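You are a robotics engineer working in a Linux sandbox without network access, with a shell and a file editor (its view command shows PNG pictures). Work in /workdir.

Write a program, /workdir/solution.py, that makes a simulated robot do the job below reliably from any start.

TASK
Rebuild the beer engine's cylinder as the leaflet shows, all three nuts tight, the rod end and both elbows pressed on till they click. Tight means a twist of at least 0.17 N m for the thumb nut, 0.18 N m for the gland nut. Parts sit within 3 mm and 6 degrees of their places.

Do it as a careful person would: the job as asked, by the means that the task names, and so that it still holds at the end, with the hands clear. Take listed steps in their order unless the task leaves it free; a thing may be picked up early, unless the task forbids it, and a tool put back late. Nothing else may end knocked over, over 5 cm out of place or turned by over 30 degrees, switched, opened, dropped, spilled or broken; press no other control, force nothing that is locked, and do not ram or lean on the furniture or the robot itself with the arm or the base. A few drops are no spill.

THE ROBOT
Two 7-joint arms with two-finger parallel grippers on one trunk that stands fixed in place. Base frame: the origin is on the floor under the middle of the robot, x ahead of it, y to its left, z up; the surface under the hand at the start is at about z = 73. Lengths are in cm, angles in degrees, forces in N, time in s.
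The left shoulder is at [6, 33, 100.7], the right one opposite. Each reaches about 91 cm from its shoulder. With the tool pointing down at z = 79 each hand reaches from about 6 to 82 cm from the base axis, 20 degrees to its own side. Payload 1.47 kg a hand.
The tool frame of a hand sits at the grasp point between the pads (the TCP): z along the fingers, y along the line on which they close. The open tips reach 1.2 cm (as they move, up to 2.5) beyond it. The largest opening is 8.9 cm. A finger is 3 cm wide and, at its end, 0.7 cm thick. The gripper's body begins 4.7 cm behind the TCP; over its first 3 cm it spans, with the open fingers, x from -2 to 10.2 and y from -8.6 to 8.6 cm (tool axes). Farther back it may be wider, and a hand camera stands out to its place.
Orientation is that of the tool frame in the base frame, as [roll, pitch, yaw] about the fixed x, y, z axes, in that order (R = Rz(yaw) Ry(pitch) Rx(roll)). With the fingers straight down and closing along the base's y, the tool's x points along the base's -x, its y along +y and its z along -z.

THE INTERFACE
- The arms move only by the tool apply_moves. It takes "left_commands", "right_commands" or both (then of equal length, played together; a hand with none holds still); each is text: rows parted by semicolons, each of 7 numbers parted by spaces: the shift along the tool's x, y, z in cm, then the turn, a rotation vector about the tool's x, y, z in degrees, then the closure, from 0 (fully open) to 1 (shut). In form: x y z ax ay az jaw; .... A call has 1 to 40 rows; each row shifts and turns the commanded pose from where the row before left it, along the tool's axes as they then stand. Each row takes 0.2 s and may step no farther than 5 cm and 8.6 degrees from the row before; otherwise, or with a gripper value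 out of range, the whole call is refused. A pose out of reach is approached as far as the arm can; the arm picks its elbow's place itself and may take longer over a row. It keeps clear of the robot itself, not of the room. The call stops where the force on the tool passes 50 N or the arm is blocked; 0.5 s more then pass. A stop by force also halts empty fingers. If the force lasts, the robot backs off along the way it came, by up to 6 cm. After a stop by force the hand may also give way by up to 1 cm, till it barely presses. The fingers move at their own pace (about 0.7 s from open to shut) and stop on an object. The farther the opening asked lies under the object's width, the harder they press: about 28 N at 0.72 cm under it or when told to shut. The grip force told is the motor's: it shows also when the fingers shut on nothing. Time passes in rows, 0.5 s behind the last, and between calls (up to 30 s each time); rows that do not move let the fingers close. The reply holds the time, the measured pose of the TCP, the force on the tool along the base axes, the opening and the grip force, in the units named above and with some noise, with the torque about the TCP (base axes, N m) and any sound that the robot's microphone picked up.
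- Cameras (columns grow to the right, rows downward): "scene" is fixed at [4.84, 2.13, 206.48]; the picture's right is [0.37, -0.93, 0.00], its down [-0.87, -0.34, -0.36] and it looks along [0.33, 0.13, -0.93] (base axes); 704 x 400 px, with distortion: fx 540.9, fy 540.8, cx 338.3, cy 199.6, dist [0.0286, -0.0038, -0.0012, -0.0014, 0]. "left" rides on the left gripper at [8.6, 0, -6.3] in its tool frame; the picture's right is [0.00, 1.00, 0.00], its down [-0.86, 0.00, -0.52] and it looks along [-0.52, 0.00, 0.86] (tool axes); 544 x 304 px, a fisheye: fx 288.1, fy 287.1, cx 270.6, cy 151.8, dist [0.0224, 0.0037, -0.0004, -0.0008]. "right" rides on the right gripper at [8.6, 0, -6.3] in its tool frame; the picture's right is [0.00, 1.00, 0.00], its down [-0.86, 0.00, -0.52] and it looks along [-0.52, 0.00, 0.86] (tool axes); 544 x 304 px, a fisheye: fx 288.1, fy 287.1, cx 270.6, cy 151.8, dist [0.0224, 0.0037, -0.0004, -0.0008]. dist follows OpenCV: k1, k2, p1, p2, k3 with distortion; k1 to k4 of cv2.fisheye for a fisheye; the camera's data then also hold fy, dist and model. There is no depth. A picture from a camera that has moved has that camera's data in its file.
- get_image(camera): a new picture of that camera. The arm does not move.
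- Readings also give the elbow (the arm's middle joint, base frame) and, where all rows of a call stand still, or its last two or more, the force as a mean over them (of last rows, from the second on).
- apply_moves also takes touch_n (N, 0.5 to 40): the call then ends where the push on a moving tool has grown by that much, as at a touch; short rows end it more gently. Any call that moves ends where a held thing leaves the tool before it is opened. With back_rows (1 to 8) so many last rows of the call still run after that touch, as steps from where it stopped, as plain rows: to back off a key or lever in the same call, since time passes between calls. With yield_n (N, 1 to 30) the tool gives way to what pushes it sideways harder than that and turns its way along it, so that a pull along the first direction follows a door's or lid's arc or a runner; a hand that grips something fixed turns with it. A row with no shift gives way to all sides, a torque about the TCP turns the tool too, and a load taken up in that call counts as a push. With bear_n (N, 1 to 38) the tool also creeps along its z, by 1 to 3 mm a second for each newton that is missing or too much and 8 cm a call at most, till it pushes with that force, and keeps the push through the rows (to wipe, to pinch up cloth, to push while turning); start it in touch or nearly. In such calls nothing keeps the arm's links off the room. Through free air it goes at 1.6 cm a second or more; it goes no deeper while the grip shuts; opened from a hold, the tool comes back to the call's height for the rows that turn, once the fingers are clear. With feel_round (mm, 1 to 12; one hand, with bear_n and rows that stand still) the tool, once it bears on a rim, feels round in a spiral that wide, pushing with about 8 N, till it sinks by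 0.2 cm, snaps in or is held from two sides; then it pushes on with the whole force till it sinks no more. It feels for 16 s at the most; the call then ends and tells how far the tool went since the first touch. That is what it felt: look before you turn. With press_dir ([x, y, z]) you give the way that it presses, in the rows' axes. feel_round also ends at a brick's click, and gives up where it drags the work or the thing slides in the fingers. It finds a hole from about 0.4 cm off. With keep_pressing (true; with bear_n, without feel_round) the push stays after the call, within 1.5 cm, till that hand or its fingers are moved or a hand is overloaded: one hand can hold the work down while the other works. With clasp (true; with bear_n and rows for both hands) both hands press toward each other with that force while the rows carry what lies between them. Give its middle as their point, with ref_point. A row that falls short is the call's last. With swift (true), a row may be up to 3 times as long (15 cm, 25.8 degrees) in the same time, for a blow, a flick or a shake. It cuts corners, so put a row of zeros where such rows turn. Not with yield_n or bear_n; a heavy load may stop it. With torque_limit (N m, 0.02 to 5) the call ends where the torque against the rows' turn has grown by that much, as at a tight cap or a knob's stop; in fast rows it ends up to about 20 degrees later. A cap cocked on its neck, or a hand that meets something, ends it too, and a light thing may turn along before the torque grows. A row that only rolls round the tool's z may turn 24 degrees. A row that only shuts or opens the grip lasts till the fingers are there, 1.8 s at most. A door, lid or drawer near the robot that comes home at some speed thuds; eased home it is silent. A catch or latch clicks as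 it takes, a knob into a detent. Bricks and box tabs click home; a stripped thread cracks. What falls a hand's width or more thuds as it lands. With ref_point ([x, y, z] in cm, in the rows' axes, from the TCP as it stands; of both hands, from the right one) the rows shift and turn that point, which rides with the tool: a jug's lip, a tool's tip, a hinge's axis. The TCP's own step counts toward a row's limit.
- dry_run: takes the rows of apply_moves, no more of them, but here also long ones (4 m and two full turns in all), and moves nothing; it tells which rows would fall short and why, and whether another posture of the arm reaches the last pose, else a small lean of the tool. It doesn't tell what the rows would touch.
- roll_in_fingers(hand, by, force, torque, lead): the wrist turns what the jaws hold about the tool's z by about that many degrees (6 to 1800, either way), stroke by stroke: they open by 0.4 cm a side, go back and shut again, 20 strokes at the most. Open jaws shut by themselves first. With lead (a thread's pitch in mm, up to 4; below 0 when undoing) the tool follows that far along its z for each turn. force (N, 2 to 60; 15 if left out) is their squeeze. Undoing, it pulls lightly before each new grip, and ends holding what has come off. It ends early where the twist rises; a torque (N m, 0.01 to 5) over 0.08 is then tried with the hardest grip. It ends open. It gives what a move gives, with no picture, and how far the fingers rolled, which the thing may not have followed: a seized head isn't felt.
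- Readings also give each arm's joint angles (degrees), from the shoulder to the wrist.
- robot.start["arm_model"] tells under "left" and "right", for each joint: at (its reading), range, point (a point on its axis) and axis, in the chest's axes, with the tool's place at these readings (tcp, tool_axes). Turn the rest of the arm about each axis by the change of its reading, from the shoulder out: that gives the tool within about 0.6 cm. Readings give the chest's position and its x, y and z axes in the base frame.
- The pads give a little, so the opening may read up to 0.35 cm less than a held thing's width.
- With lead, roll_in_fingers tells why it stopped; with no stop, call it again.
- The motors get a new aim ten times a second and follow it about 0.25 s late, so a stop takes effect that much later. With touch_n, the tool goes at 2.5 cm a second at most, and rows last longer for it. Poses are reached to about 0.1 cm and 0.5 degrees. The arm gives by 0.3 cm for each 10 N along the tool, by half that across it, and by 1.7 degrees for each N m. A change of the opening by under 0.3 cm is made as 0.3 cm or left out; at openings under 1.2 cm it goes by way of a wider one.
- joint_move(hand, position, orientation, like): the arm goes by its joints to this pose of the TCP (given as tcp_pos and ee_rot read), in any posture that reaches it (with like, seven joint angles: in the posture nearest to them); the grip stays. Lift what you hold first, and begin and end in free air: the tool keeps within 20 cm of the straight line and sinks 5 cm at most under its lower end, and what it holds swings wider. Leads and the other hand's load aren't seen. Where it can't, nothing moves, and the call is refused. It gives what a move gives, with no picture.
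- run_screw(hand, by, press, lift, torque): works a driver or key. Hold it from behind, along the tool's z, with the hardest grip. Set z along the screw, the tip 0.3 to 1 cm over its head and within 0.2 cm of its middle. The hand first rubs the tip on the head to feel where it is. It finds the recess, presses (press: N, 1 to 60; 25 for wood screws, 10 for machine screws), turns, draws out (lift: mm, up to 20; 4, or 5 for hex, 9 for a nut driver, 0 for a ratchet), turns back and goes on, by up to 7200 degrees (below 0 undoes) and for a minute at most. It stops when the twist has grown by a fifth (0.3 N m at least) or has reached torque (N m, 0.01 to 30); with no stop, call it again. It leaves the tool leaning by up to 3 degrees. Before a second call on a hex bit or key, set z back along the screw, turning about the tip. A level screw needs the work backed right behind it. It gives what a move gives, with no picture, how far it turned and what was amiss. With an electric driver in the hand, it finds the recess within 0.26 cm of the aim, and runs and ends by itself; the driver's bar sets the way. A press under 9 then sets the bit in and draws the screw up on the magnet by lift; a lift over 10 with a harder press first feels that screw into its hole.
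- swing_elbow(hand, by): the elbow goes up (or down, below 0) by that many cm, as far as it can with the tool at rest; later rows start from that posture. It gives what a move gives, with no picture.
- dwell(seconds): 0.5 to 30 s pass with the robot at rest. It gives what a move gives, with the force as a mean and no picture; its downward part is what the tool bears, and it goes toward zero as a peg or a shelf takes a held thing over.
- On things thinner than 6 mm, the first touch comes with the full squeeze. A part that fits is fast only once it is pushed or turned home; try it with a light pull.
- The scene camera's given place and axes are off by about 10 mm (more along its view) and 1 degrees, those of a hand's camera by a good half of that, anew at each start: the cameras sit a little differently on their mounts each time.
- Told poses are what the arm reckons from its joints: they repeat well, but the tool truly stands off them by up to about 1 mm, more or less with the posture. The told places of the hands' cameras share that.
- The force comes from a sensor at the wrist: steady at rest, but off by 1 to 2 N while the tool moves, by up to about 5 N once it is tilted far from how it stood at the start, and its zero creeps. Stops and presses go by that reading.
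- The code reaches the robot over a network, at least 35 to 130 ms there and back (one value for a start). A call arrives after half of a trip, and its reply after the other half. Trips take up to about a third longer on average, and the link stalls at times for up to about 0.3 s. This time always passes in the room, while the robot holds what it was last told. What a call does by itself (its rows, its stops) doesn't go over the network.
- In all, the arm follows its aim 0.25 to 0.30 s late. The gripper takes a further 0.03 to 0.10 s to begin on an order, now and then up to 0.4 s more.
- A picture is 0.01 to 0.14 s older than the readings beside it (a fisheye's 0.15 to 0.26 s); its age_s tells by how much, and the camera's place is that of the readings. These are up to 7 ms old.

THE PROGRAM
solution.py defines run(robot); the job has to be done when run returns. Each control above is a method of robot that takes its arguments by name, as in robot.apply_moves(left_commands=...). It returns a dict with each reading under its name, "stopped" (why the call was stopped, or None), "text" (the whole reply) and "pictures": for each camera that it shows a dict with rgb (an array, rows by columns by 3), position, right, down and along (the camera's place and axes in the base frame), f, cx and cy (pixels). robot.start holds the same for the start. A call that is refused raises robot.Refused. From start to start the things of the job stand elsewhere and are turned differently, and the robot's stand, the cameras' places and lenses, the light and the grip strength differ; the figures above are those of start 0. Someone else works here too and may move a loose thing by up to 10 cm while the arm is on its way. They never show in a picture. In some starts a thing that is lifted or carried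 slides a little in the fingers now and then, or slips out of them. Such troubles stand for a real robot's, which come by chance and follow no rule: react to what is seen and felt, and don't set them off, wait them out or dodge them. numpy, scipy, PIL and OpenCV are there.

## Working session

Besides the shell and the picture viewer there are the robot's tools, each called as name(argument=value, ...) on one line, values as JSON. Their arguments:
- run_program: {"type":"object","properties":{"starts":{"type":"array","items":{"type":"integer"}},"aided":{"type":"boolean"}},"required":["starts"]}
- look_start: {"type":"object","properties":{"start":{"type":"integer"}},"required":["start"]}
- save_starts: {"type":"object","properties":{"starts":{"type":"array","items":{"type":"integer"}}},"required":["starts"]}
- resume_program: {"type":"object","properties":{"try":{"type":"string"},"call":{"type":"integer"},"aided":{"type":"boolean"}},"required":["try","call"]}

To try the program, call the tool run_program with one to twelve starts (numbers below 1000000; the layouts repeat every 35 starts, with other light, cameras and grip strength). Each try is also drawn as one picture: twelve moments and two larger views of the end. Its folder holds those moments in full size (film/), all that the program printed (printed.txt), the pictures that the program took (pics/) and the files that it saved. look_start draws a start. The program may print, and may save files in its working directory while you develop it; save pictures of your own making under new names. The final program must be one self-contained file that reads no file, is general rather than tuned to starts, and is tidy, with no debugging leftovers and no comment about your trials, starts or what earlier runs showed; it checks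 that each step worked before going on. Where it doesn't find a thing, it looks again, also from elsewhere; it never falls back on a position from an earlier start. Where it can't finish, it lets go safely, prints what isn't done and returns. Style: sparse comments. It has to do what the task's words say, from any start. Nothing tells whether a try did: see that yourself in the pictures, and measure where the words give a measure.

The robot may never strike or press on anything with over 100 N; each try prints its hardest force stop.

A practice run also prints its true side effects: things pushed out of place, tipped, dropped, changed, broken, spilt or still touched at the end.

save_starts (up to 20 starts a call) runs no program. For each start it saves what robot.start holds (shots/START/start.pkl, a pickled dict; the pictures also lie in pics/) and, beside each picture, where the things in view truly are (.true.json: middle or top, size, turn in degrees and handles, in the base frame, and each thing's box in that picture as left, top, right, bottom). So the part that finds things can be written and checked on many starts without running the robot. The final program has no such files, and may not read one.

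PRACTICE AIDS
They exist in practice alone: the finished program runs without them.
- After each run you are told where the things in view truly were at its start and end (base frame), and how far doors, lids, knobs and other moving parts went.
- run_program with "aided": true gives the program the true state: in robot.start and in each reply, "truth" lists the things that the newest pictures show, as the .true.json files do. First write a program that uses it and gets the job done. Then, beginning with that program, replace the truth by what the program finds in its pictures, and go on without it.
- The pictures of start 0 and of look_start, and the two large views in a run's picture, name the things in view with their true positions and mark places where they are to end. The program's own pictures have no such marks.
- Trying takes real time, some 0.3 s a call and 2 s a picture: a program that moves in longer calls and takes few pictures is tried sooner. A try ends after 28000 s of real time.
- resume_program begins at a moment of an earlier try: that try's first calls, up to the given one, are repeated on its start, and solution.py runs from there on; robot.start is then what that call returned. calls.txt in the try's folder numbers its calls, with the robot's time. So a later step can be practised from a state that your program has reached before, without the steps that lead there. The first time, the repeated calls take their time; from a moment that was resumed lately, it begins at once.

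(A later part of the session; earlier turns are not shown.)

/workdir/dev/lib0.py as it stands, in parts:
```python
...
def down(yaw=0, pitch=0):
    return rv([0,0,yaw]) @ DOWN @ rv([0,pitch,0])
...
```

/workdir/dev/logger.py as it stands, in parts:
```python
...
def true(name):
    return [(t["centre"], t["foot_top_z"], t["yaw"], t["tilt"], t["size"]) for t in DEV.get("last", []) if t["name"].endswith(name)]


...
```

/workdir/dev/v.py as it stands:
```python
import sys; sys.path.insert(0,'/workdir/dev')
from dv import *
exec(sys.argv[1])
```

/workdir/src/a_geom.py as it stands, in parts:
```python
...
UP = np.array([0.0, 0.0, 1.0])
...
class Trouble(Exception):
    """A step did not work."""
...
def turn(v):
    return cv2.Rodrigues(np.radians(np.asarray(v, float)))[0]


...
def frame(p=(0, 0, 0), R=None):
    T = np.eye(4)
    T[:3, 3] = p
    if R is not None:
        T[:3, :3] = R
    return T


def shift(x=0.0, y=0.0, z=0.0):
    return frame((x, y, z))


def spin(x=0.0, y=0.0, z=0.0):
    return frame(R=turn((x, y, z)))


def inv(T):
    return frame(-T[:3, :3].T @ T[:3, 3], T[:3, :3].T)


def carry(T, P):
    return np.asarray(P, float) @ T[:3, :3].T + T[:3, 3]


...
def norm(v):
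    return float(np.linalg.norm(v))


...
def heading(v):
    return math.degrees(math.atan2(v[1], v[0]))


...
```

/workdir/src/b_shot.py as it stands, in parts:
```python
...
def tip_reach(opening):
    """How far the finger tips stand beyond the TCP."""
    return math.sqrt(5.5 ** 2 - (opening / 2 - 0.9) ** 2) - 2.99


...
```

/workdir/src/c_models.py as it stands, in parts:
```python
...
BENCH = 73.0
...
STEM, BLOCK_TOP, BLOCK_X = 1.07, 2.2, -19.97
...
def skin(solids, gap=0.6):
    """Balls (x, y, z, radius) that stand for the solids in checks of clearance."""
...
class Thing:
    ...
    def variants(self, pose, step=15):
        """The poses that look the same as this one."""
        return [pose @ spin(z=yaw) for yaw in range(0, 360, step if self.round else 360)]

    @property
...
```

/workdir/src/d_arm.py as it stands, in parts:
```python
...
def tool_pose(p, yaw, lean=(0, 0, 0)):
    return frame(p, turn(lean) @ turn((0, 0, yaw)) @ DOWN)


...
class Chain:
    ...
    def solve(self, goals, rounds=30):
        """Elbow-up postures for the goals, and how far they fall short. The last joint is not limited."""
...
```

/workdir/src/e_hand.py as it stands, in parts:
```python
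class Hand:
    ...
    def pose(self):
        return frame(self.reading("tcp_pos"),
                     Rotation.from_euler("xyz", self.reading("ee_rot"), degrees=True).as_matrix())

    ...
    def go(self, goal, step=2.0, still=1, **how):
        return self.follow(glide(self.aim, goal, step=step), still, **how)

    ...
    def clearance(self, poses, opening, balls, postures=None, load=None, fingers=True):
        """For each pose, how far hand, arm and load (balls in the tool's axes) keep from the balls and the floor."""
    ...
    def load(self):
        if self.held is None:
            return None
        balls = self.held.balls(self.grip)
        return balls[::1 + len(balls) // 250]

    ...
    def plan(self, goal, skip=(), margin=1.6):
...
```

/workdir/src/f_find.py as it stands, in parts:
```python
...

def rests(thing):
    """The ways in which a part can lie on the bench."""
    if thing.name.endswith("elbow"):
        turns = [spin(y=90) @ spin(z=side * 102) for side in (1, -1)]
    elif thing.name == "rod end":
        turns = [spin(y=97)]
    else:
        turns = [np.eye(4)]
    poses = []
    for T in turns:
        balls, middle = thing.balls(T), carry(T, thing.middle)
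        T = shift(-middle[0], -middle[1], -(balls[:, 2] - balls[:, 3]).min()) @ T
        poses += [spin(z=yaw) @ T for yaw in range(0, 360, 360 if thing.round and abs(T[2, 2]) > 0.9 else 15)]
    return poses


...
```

View /tmp/m.png

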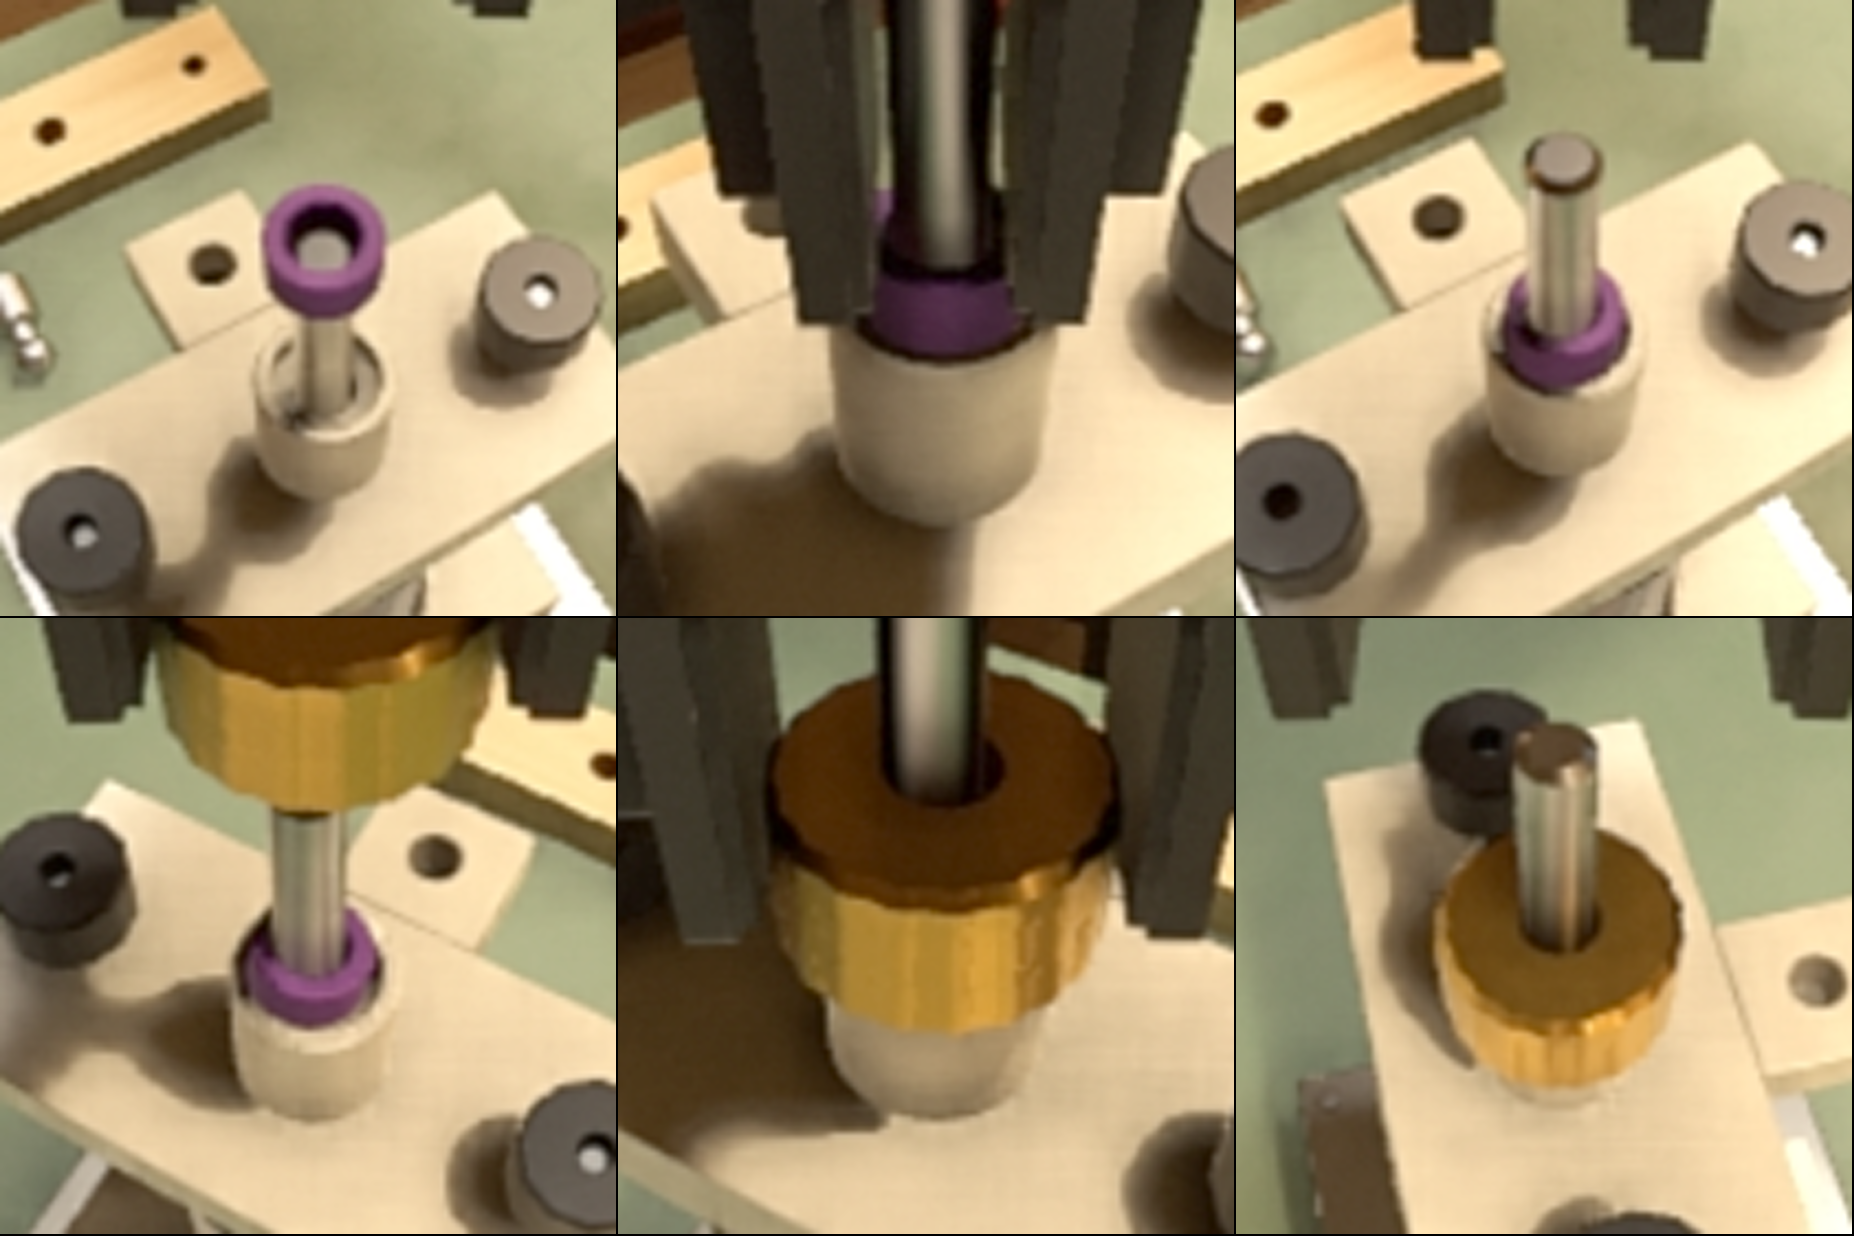

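View /workdir/runs/020_start35/film.png

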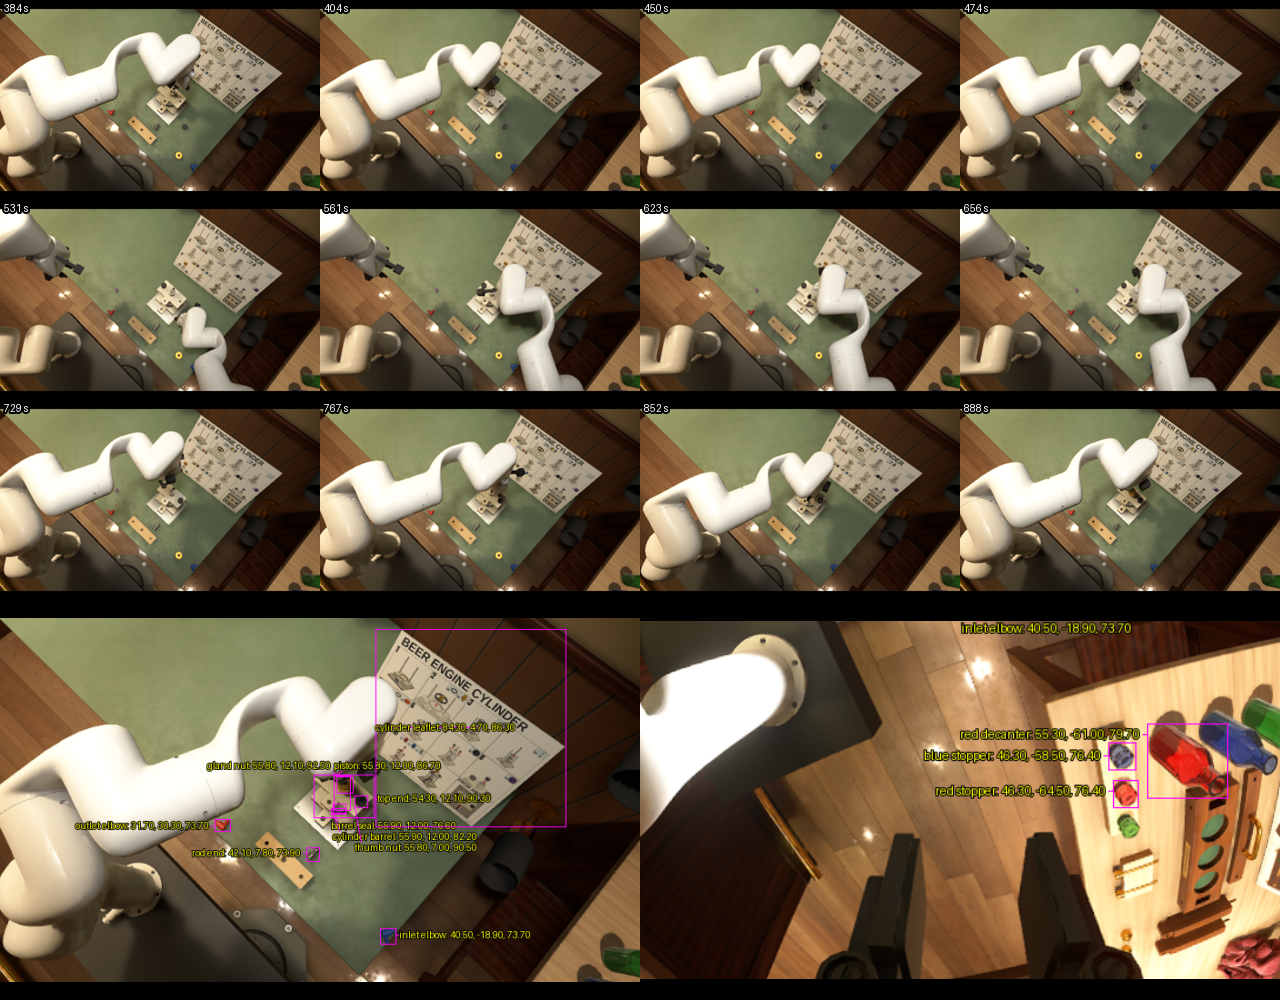

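```bash
cd /workdir; ls /tmp/*.pkl | head -30; python3 dev/v.py "
calls('020',475,502)
log=load_log('020')
print(log[-3][2]['text'][:900])
log=load_log('008_start36')
M=np.array([r['left_moment'] for n,k,r in log if n=='apply_moves' and 'right_commands' in k]); print(M.std(0), M[:6])
"; cat dev/t13.py dev/xbot.py | head -70
```

```text
/tmp/M0.pkl
/tmp/fix.pkl
/tmp/sv_35.pkl
/tmp/sv_36.pkl
/tmp/sv_37.pkl
/tmp/sv_38.pkl
/tmp/sv_39.pkl
/tmp/sv_40.pkl
/tmp/sv_41.pkl
/tmp/sv_42.pkl
/tmp/sv_43.pkl
/tmp/sv_44.pkl
/tmp/sv_45.pkl
/tmp/sv_46.pkl
/tmp/sv_47.pkl
475 apply 4  [55.73 12.09 95.33] [-179.9    0.3  -50.2] op 3.44 26.8 F [0.8, -0.4, -2.9] M [0.09, -0.22, 0.04] 
476 apply 10  [55.72 12.12 95.41] [-180.     0.1  110. ] op 3.44 24.6 F [0.6, 0.5, -0.2] M [-0.03, -0.01, 0.04] 
477 apply 15 {'torque_limit': 0.15} [55.7  12.12 95.32] [180.   -0.1 -50.2] op 3.4 23.0 F [0.4, 0.2, -0.3] M [-0.05, 0.02, 0.03] 
478 apply 10  [55.73 12.11 95.3 ] [-180.    -0.2  110.1] op 3.48 27.2 F [-0.1, 0.5, 0.0] M [-0.06, 0.04, 0.04] 
479 apply 15 {'torque_limit': 0.15} [55.77 12.07 95.2 ] [180.    0.  -50.3] op 3.48 27.4 F [0.5, 0.1, -0.3] M [-0.01, -0.01, -0.01] 
480 apply 10  [55.72 12.13 95.26] [179.9   0.  109.9] op 3.44 26.7 F [2.3, 1.2, -0.3] M [-0.06, -0.03, 0.04] 
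481 apply 15 {'torque_limit': 0.15} [55.75 12.08 95.2 ] [-179.8   -0.1  -50.7] op 3.44 26.4 F [3.4, -0.7, -0.4] M [-0.05, -0.07, 0.06] 
482 apply 10  [55.74 12.12 95.16] [-179.8    0.   109.9] op 3.44 25.1 F [0.9, 0.8, -0.1] M [-0.07, -0.01, 0.04] 
483 apply 15 {'torque_limit': 0.15} [55.76 12.09 95.06] [179.9  -0.1 -50.2] op 3.44 24.6 F [0.4, 0.2, -0.3] M [-0.01, -0.01, -0.03] 
484 apply 10  [55.74 12.09 95.08] [179.8  -0.1 109.9] op 3.48 26.7 F [1.4, 0.4, -0.2] M [-0.04, 0.01, 0.04] 
485 apply 15 {'torque_limit': 0.15} [55.75 12.07 95.  ] [-180.    -0.1  -50.4] op 3.48 26.6 F [0.2, 0.3, -0.2] M [-0.07, -0.04, 0.04] 
486 apply 10  [55.73 12.12 94.98] [180.   -0.1 110.1] op 3.44 26.7 F [0.7, 0.6, -0.6] M [-0.03, 0.04, 0.05] 
487 apply 15 {'torque_limit': 0.15} [55.74 12.06 94.89] [-179.8   -0.3  -50.4] op 3.44 26.9 F [3.2, -0.5, -0.5] M [0.02, -0.15, 0.04] 
488 apply 10  [55.72 12.11 94.91] [-179.8    0.1  109.9] op 3.44 24.4 F [0.2, 0.5, -0.3] M [-0.06, 0.03, 0.0] 
489 apply 15 {'torque_limit': 0.15} [55.73 12.08 94.85] [-179.9    0.   -50.3] op 3.4 23.7 F [-0.2, 0.6, -0.1] M [-0.04, -0.03, 0.07] 
490 apply 10  [55.72 12.1  94.87] [180.    0.  109.9] op 3.48 27.3 F [0.6, 0.0, 0.0] M [-0.05, -0.01, 0.05] 
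491 apply 15 {'torque_limit': 0.15} [55.72 12.15 94.86] [-179.9    0.    99.7] op 3.44 26.6 F [0.3, 1.6, 0.0] M [-0.08, 0.13, -0.09] STOP
492 apply 3  [55.73 12.12 94.86] [-179.9    0.    96.8] op 3.4 25.4 F [0.3, 0.7, -0.2] M [-0.05, 0.0, 0.01] 
493 apply 3  [55.73 12.12 94.86] [-180.     0.1   94. ] op 3.4 24.6 F [0.1, 0.2, -0.4] M [-0.03, 0.0, 0.11] 
494 apply 3  [55.73 12.12 94.86] [180.    0.1  91.3] op 3.4 24.9 F [0.2, 0.5, -0.3] M [-0.06, 0.04, 0.16] 
495 apply 3  [55.72 12.12 94.86] [180.    0.1  88.1] op 3.4 25.2 F [0.0, 0.4, 0.0] M [-0.07, -0.01, 0.13] 
496 apply 3  [55.72 12.12 94.86] [179.9   0.1  85.1] op 3.37 25.9 F [-0.3, 0.3, -0.1] M [-0.01, -0.06, 0.17] 
497 apply 3  [55.72 12.12 94.85] [179.9   0.1  82.3] op 3.37 25.3 F [0.0, 0.2, -0.3] M [-0.09, -0.01, 0.26] 
498 apply 3  [55.71 12.14 94.85] [179.9   0.2  79.6] op 3.4 25.3 F [0.9, 0.0, -0.4] M [0.02, 0.0, 0.28] 
499 apply 3  [55.71 12.15 94.85] [179.9   0.2  76.5] op 3.4 25.2 F [-0.1, 0.7, -0.2] M [-0.04, -0.01, 0.37] 
500 apply 1  [55.7  12.11 94.86] [179.9   0.2  75.9] op 3.96 0.0 F [0.1, 0.5, 0.0] M [-0.04, 0.0, 0.02] 
501 apply 9  [ 55.7   12.15 101.88] [179.9   0.2  75.9] op 3.96 0.1 F [0.3, 0.2, -0.2] M [-0.02, 0.02, 0.01] 
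502 pic left
time: 885.1
left_tcp_pos: [55.7, 12.11, 94.86]
left_ee_rot: [179.9, 0.2, 75.9]
left_wrist_force: [0.1, 0.5, 0.0]
left_mean force: [0.16, 0.47, -0.17]
left_moment: [-0.04, 0.0, 0.02]
left_opening: 3.96
left_grasp_force: 0.0
left_joint angles: [58.4, 17.7, -40.2, 102.3, 12.7, 64.5, 89.9]
left_elbow: [15.5, 24.0, 127.39]
right_tcp_pos: [30.04, -43.03, 109.97]
right_ee_rot: [179.9, -0.3, 70.0]
right_wrist_force: [-0.8, 0.7, 0.2]
right_mean force: [-0.64, 0.74, 0.19]
right_moment: [-0.11, -0.14, 0.01]
right_opening: 3.03
right_grasp_force: 0.1
right_joint angles: [-4.3, -43.1, -11.3, 130.3, -7.5, 92.1, -83.0]
right_elbow: [-10.3, -32.81, 125.6]
left joints allow a turn about the tool's z of: [270.0, -110.0]
chest position: [0.0, 0.01, 100.7]
chest axes: [[1.0, 0.0, 0.0], [0.0, 1.0, 0.0], [0.0, 0.0, 1.0]]
[0.028 0.029 0.005] [[ 0.01  0.    0.  ]
 [-0.03  0.03  0.01]
 [-0.02 -0.02  0.  ]
 [-0.03  0.03  0.  ]
 [ 0.05  0.    0.01]
 [ 0.    0.01  0.01]]
import sys; sys.path.insert(0,'dev')
from dv import *
M=pickle.load(open('/tmp/M0.pkl','rb'))
ims=[]
shots=[old_shot('runs/005_start0',n,M['left'],'left') for n in('barrel_0','barrel_1')]
th=Thing('barrel'); f=free_fit(shots,th,shift(51,47.3,73),(0.3,.1,.3,0),(5,4,3,2,2)); print(f.pose[:3,3],f.shares)
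for s in shots:
    sg=Sight(s,th.solids,lambda x:inv(s.place())@f.pose,clear=True)
    ims.append(draw([sg],None,sc=620,dots=False))
    s.rgb=np.clip((glassy(s)-100)*3+70,0,255).astype(np.uint8)
    ims.append(draw([sg],None,sc=620,dots=False)); ims.append(draw([sg],None,sc=620))
tile(ims)
shots,base,truth,sc=survey_data(35)
for h in HANDS:
    m=[s for s in shots if s.cam==h]; f=calibrate(m,base); print(f.x.round(2),np.round(f.shares,2))


class X:
    def __init__(s,robot):
        s.r=robot; s.last=robot.start; s.jaw={h:0.0 for h in HANDS}
        chest=frame(s.last['chest position'],np.array(s.last['chest axes']).T)
        s.chain={h:Chain(robot.start['arm_model'][h],chest) for h in HANDS}
    def pose(s,h): return frame(s.last[h+'_tcp_pos'],Rotation.from_euler('xyz',s.last[h+'_ee_rot'],degrees=True).as_matrix())
    def call(s,name,**k):
        r=getattr(s.r,name)(**k)
        if 'left_tcp_pos' in r: s.last=r
        return r
    def play(s,h,rows,**k):
        for i in range(0,len(rows),40):
            r=s.call('apply_moves',**{h+'_commands':'; '.join(' '.join('%.4f'%v for v in x) for x in rows[i:i+40])},**k)
            if r['stopped'] or 'out of reach' in r['text']: print('!!',r['stopped'],[l for l in r['text'].split('\n') if 'reach' in l])
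            if r['stopped']: break
        return r
    def follow(s,h,poses,still=0,**k):
        A=s.pose(h); rows=[]
        for B in poses:
            D=inv(A)@B; rows.append([*D[:3,3],*turn_of(D[:3,:3]),s.jaw[h]]); A=B
        return s.play(h,rows+[[0]*6+[s.jaw[h]]]*still,**k)
    def path(s,h,A,B,**k):
        best=None
        for laps in (0,1,-1):
            g=glide(A,B,laps,**k); q,_=s.chain[h].solve([A]+g); w=abs(np.unwrap(q[:,6],period=360)).max()
            if best is None or w<best[0]-20: best=(w,g)
        return best[1]
    def go(s,h,B,step=4,still=0,**k): return s.follow(h,s.path(h,s.pose(h),B,step=step),still,**k)
    def visit(s,h,B,z):
        A=s.pose(h); A1=A.copy(); A1[2,3]=max(z,A[2,3]); B1=B.copy(); B1[2,3]=max(z,B[2,3])
        return s.follow(h,glide(A,A1)+s.path(h,A1,B1)+glide(B1,B),2)
    def grip(s,h,w):
        s.jaw[h]=float(np.clip(1-w/WIDEST,0,1)); return s.play(h,[[0]*6+[s.jaw[h]]])
    def snap(s,h,name):
        import pickle
        r=s.call('get_image',camera=h); c=dict(r['pictures'][h]); c['truth']=r.get('truth')
        for hh in HANDS: T=s.pose(hh); c[hh+'_pose']=(T[:3,3],T[:3,:3]); c[hh+'_open']=s.last[hh+'_opening']; c[hh+'_q']=s.last[hh+'_joint angles']
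        pickle.dump(c,open(name+'.pkl','wb')); return c
    def cam(s,target,dist,yaw,pitch=0):
        T=tool_pose((0,0,0),yaw)@spin(y=pitch); T[:3,3]=np.array(target)-T[:3,:3]@(np.array([-0.517,0,0.856])*dist+[8.6,0,-6.3]); return T
    def show(s,h,tag=''):
        r=s.last; print(tag,r['time'],r[h+'_tcp_pos'],r[h+'_ee_rot'],'F',r[h+'_wrist_force'],'M',r[h+'_moment'],'w',r[h+'_opening'],r[h+'_grasp_force'],r['stopped'],[l for l in r['text'].split('\n') if not l.startswith(('left_','right_','time','chest'))])
```

```bash
cd /workdir; cp -r src /tmp/src_before; mkdir -p dev/keep; cp /tmp/fix.pkl /tmp/sv_*.pkl dev/keep/; rm src/i_work.py
cat > src/h_grips.py <<'EOF'


# ---------------------------------------------------------------- ways to hold the parts

class Grip:
    """The tool's pose in a part's frame: the pads close on point, with pad = (x, distance from the tips) on it."""

    def __init__(self, width, point, yaw=0.0, pitch=0.0, pad=(0.0, 0.0), cost=0.0, play=1.1):
        R = (tool_pose((0, 0, 0), yaw) @ spin(y=pitch))[:3, :3]
        self.pose = frame(point - R @ (pad[0], 0, tip_reach(width) - pad[1]), R)
        self.width, self.gap, self.slack = width, width + play, max(width + 0.6, 1.25)
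        self.pitch, self.cost = pitch, cost


def tip_grip(width, low, pitch, yaw=0.0, cost=0.0):
    """A grip of something low, with the fingers' lowest corner at that height."""
    corner = -np.clip(pitch / 15, -1, 1) * (0.9 if abs(pitch) < 55 else 0.6)
    point = (low + (1.5 - abs(corner)) * math.sin(math.radians(abs(pitch)))) * UP
    return Grip(width, point, yaw, pitch, (corner, 0), cost + abs(pitch) / 45 + 0.15 * (pitch < 0))


def wall_grip(side, pitch):
    """A pinch of a barrel seal's wall, one finger inside it; pitched, only the pads' corners reach down."""
    if pitch == 0:
        return Grip(0.95, np.array([0, 2.46 * side, 0.15]))
    return Grip(0.56, np.array([0, 2.66 * side, 0.12]), 0, pitch, (-1.45, 0), pitch / 45, 1.2)


def lying_grip(width, corner, up, pitch, cost=0.0):
    """A grip of a part that lies with its side up on top; corner is where the fingers come nearest the bench."""
    return Grip(width, np.array(corner), heading(up) + 180 * (pitch < 0), pitch, (1.5 * np.sign(pitch), 0), cost)


def elbow_grips():
    """Lying, an elbow is held between spout and back; standing, by the sides of its body."""
    found = []
    for side in (1, -1):
        up = turn((0, 0, 78 * side))[:, 0]
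        spout = np.cross(UP, up) * side
        for pitch in (55, 62, 70, 78, -25, -32, -40, -48):
            top = 0.72 + 3 * math.sin(math.radians(abs(pitch)))
            cost = 0.3 * (pitch < 0) + max(pitch - 62, 0) / 30
            found.append(lying_grip(3.29, 0.755 * spout - 0.78 * up + top * UP, up, pitch, cost))
    standing = (0, 10, -10, 20, -20, 30, -30, -34, -38, 40, 50, -60, 60, 66, 72)
    return found + [tip_grip(1.78, 1.3, pitch, yaw) for yaw in (0, 180) for pitch in standing]


def rod_end_grips():
    found = [tip_grip(1.88, 0.25, pitch) for pitch in PITCHES]
    for pitch, top in ((35, 0.5), (45, 0.8), (55, 1.1), (65, 1.5), (75, 2.0), (88, 2.3)):
        corner = (-0.82 + 0.12 * (top - 1.55), 0, top)
        found += [lying_grip(1.88, corner, (1, 0), sign * pitch, abs(pitch - 50) / 60 + 0.2 * (sign < 0)) for sign in (1, -1)]
    return found


PITCHES = (0, 10, -10, 20, -20, 30, 40, 50)
WAISTS = {"inlet valve": (1.42, 1.8), "piston flap": (3.38, 0.12), "thumb nut": (2.43, 0.6),
          "rod seal": (1.76, 0.4), "gland nut": (3.36, 0.8)}
SQUEEZES = {"piston flap": 0.4, "rod seal": 0.45}


def grips(name):
    if name in WAISTS:
        return [tip_grip(*WAISTS[name], pitch) for pitch in PITCHES]
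    if name == "barrel seal":
        return [wall_grip(side, pitch) for side in (1, -1) for pitch in (0, 30, 40, 50, 58)]
    if name == "barrel":
        return [Grip(5.38, 9.7 * UP, 0, p, (0, 1.3), abs(p) / 60, 1.6) for p in PITCHES + (-30, -40)]
    if name == "piston":
        return [Grip(1.0, z * UP, 0, p, (0, 1.4), abs(p) / 60 + (19 - z) / 10, 2.5)
                for z in (19, 16.5) for p in PITCHES + (-30, -40, 65)]
    if name == "top end":
        return [tip_grip(2.56, 2.6 - min(abs(pitch), 20) / 40, pitch, yaw, 0.4 * abs(math.sin(math.radians(yaw))))
                for yaw in range(0, 360, 30) for pitch in (0, 15, 30, 45)]
    return rod_end_grips() if name == "rod end" else elbow_grips()


class Seat:
    """Where a part goes, in the bottom end's frame.

    catches: heights above the seat at which the part meets an edge that it has to pass.
    release: the height above the seat at which it is let go.
    """

    def __init__(self, poses, catches=(), release=0.0, host=None, rolls=(0,), allows=None, worth=None):
        self.poses, self.catches, self.release, self.host = poses, catches, release, host
        self.rolls, self.allows = rolls, allows or (lambda grip: True)
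        self.worth = np.zeros(len(poses)) if worth is None else worth
        self.rise = max([release, *catches]) + 0.7


class Move:
    """A hand, a grip, the tool's pose for taking a part, and the part's pose on its seat."""

    def __init__(self, score, hand, grip, take, seat, end):
        self.score, self.hand, self.grip, self.take, self.seat, self.end = score, hand, grip, take, seat, end
EOF
cat > src/i_plan.py <<'EOF'


# ---------------------------------------------------------------- choosing hand, grip and way

HOVER = 7.0
BARRED = -99.0


def above(T, by):
    return shift(z=by) @ T


class Planner(Cell):
    def rate(self, hand, ways, opening, balls):
        """Scores ways (lists of tool poses) by the arm's ease and by the room round the hand."""
        ways = np.array(ways)
        scores = np.full(len(ways), BARRED)
        tips = ways[..., 2, 3] + ways[..., 2, 2] * tip_reach(opening)
        lowest = (tips - 1.5 * abs(ways[..., 2, 0]) - opening / 2 * abs(ways[..., 2, 1])).min(1)
        tried = np.flatnonzero((lowest > BENCH - 0.1) & (ways[:, 0, 2, 2] < 0.1))
        if not len(tried):
            return scores
        q, short = hand.chain.solve(ways[tried].reshape(-1, 4, 4))
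        eases = hand.chain.ease(q, short).reshape(len(tried), -1).min(1)
        near = balls[(np.linalg.norm(balls[:, :2] - ways[0, 0, :2, 3], axis=1) < 28) | (balls[:, 2] > BENCH + 8)]
        for i, ease, postures in zip(tried, eases, q.reshape(len(tried), -1, 7)):
            if ease > 0 and np.ptp(postures[:, 6]) < 200 and hand.clearance(ways[i, 0], opening, near)[0] > 0.08:
                room = hand.clearance(ways[i], opening, near, postures).min()
                if room > 0.08:
                    scores[i] = min(ease, 1) + 1.2 * min(room, 0.8) + 0.1 * min(room, 2) - abs(postures[0, 6]) / 1000
        return scores

    def takes(self, hand, part, grip, poses):
        """For each pose of the part, the score of taking it with this grip and the tool's best pose."""
        tools = np.array([part.variants(pose) for pose in poses]) @ grip.pose
        ways = [[T, T @ shift(z=-2), T @ shift(z=-4.5), T @ shift(z=-HOVER), above(T, 3)] for T in tools.reshape(-1, 4, 4)]
        scores = self.rate(hand, ways, grip.gap, self.balls([part])).reshape(len(poses), -1)
        return scores.max(1), tools[np.arange(len(poses)), scores.argmax(1)]

    def seats(self, hand, part, grip, seat):
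        """The score of seating the part with this grip, and the best of the seat's poses."""
        if not seat.allows(grip):
            return BARRED, None
        options = [(T, worth) for pose, worth in zip(seat.poses, seat.worth) if worth > BARRED / 2
                   for T in part.variants(pose)]
        heights = np.linspace(seat.release, seat.rise + 1, 2 + int((seat.rise - seat.release) / 2.5))
        ways = []
        for T, _ in options:
            T = hand.base @ T
            way = [above(T @ spin(z=roll) @ grip.pose, seat.release) for roll in seat.rolls]
            ways.append(way + [above(T @ grip.pose, z) for z in heights] + [way[0] @ shift(z=-HOVER)])
        scores = self.rate(hand, ways, grip.slack, self.balls([part])) + [worth for _, worth in options]
        return scores.max(), options[scores.argmax()][0]

    def choose(self, part, seat):
        """The best single move that brings the part to the seat."""
        best = None
        for grip in sorted(grips(part.name), key=lambda g: g.cost):
            if best is not None and best.score > 4.3 + seat.worth.max() - grip.cost:
                break
            for hand in self.workers if seat.allows(grip) else ():
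                taking, take = self.takes(hand, part, grip, [part.pose])
                if taking[0] > BARRED / 2:
                    seating, end = self.seats(hand, part, grip, seat)
                    score = taking[0] + seating - grip.cost
                    if score > (BARRED / 2 if best is None else best.score):
                        best = Move(score, hand, grip, take[0], seat, end)
        return best

    def ends(self, part, seat):
        """The hands and grips that can seat the part, with their scores."""
        found = [(hand, grip, self.seats(hand, part, grip, seat)[0] - grip.cost)
                 for grip in grips(part.name) for hand in self.workers]
        return [f for f in found if f[2] > BARRED / 2]

    def stopover(self, part, poses, ends, **how):
        """A seat among the poses, each worth what the best move onward from it scores."""
        worth = np.full(len(poses), BARRED)
        for hand, grip, score in ends:
            worth = np.maximum(worth, self.takes(hand, part, grip, [hand.base @ T for T in poses])[0] + score)
        return Seat(poses, worth=worth, **how) if worth.max() > BARRED / 2 else None

    def stand(self, part, seat):
        """An elbow's hole in the wooden block, where it stands to be gripped anew."""
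        block = inv(self.base.pose) @ self.block.pose
        poses = [block @ shift(0, y, BLOCK_TOP - STEM) @ spin(z=yaw)
                 for y in ((0,) if part.name == "inlet elbow" else (-6, 6)) for yaw in range(0, 360, 15)]
        ends = [end for end in self.ends(part, seat) if end[1].width < 2]
        return self.stopover(part, poses, ends, catches=[STEM], release=0.6, host=self.block)

    def free_spots(self, part, count=4):
        """Empty places on the bench, in the bottom end's frame, that the arms reach with ease."""
        P = self.plan.P[::10, ::10].reshape(-1, 3)
        inside = cv2.distanceTransform(np.pad(self.top, 1), cv2.DIST_L2, 3)[1:-1, 1:-1][::10, ::10].ravel() * self.plan.cell
        balls = self.balls([part])[::3]
        room = cdist(P[:, :2], balls[:, :2]).min(1) - np.hypot(*part.skin[:, :2].T).max()
        far = np.array([np.linalg.norm(P[:, :2] - h.chain.shoulder[:2], axis=1) for h in self.workers])
        local = carry(inv(self.base.pose), P)
        score = np.minimum(room, 10) + np.minimum(inside, 10) / 2 - abs(far - 50).min(0) / 3 - np.maximum(far - 66, 0).max(0) / 2
        score[(room < 3.5) | (inside < 3 + np.hypot(*part.skin[:, :2].T).max()) | (local[:, 0] > 12)] = BARRED
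        spots = []
        while len(spots) < count and score.max() > BARRED:
            spots.append(shift(*local[score.argmax(), :2]))
            score[np.linalg.norm(P - P[score.argmax()], axis=1) < 12] = BARRED
        return spots

    def next_move(self, part, seat):
        """The move to the seat, or else to a place from which the seat can be reached."""
        if part.name.endswith("elbow") and part.pose[2, 2] < 0.9:
            seat = self.stand(part, seat)
        move = seat and self.choose(part, seat)
        if seat and not move:
            ends = self.ends(part, seat)
            for spot in self.free_spots(part) if ends else ():
                rest = self.stopover(part, [spot @ T for T in rests(part, 30)], ends)
                move = rest and self.choose(part, rest)
                if move:
                    break
        if not move:
            raise Trouble(f"no grip for the {part.name}")
        return move
EOF
python3 - <<'EOF'
import re
p='/workdir/src/c_models.py'
s=open(p).read()
s=s.replace('''        """The poses that look the same as this one."""
        return [pose @ spin(z=yaw) for yaw in range(0, 360, step if self.round else 360)]
''','''        """The poses that look the same as this one; for a lying part the first has its x upward."""
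        if not self.round:
            return [pose]
        first = heading(pose[2]) if abs(pose[2, 2]) < 0.9 else 0
        return [pose @ spin(z=first + yaw) for yaw in range(0, 360, step)]
''')
open(p,'w').write(s)
p='/workdir/src/f_find.py'
s=open(p).read()
s=s.replace("def rests(thing):","def rests(thing, step=15):").replace("abs(T[2, 2]) > 0.9 else 15)]","abs(T[2, 2]) > 0.9 else step)]")
open(p,'w').write(s)
EOF
ls shots | head -50 | tr '\n' ' '; ls shots/3 shots/3/pics; python3 -c "
import json,pickle
t=json.load(open('/workdir/shots/3/pics/000_scene.true.json')); print(type(t)); print(str(t)[:700])
f=pickle.load(open('/tmp/fix.pkl','rb')); print(type(f),len(f))"
```

```text
0 1 10 11 12 13 14 15 16 17 18 19 2 20 21 22 23 24 25 26 27 28 29 3 30 31 32 33 34 4 5 6 7 8 9 shots/3:
pics
start.pkl

shots/3/pics:
000_left.json
000_left.png
000_left.true.json
000_right.json
000_right.png
000_right.true.json
000_scene.json
000_scene.png
000_scene.true.json
<class 'dict'>
{'time_s': 0.0, 'things': [{'name': 'inlet valve', 'centre': [47.4, -0.5, 75.0], 'size': [2.3, 2.3, 2.9], 'yaw': 146.0, 'tilt': 0, 'foot_top_z': [73.6, 76.5], 'box': [341, 226, 350, 234]}, {'name': 'barrel seal', 'centre': [47.5, 8.5, 73.3], 'size': [5.9, 5.9, 0.7], 'yaw': -67.0, 'tilt': 0, 'foot_top_z': [73.0, 73.7]}, {'name': 'barrel seal', 'centre': [38.1, 25.1, 73.3], 'size': [5.9, 5.9, 0.7], 'yaw': 81.0, 'tilt': 0, 'foot_top_z': [73.0, 73.7], 'box': [251, 278, 267, 295]}, {'name': 'cylinder barrel', 'centre': [62.2, 28.1, 78.9], 'size': [5.4, 5.4, 11.8], 'yaw': 26.0, 'tilt': 0, 'foot_top_z': [73.0, 84.8], 'box': [209, 181, 237, 214]}, {'name': 'piston', 'centre': [63.7, -2.4, 83.5], 'si
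<class 'dict'> 35
```

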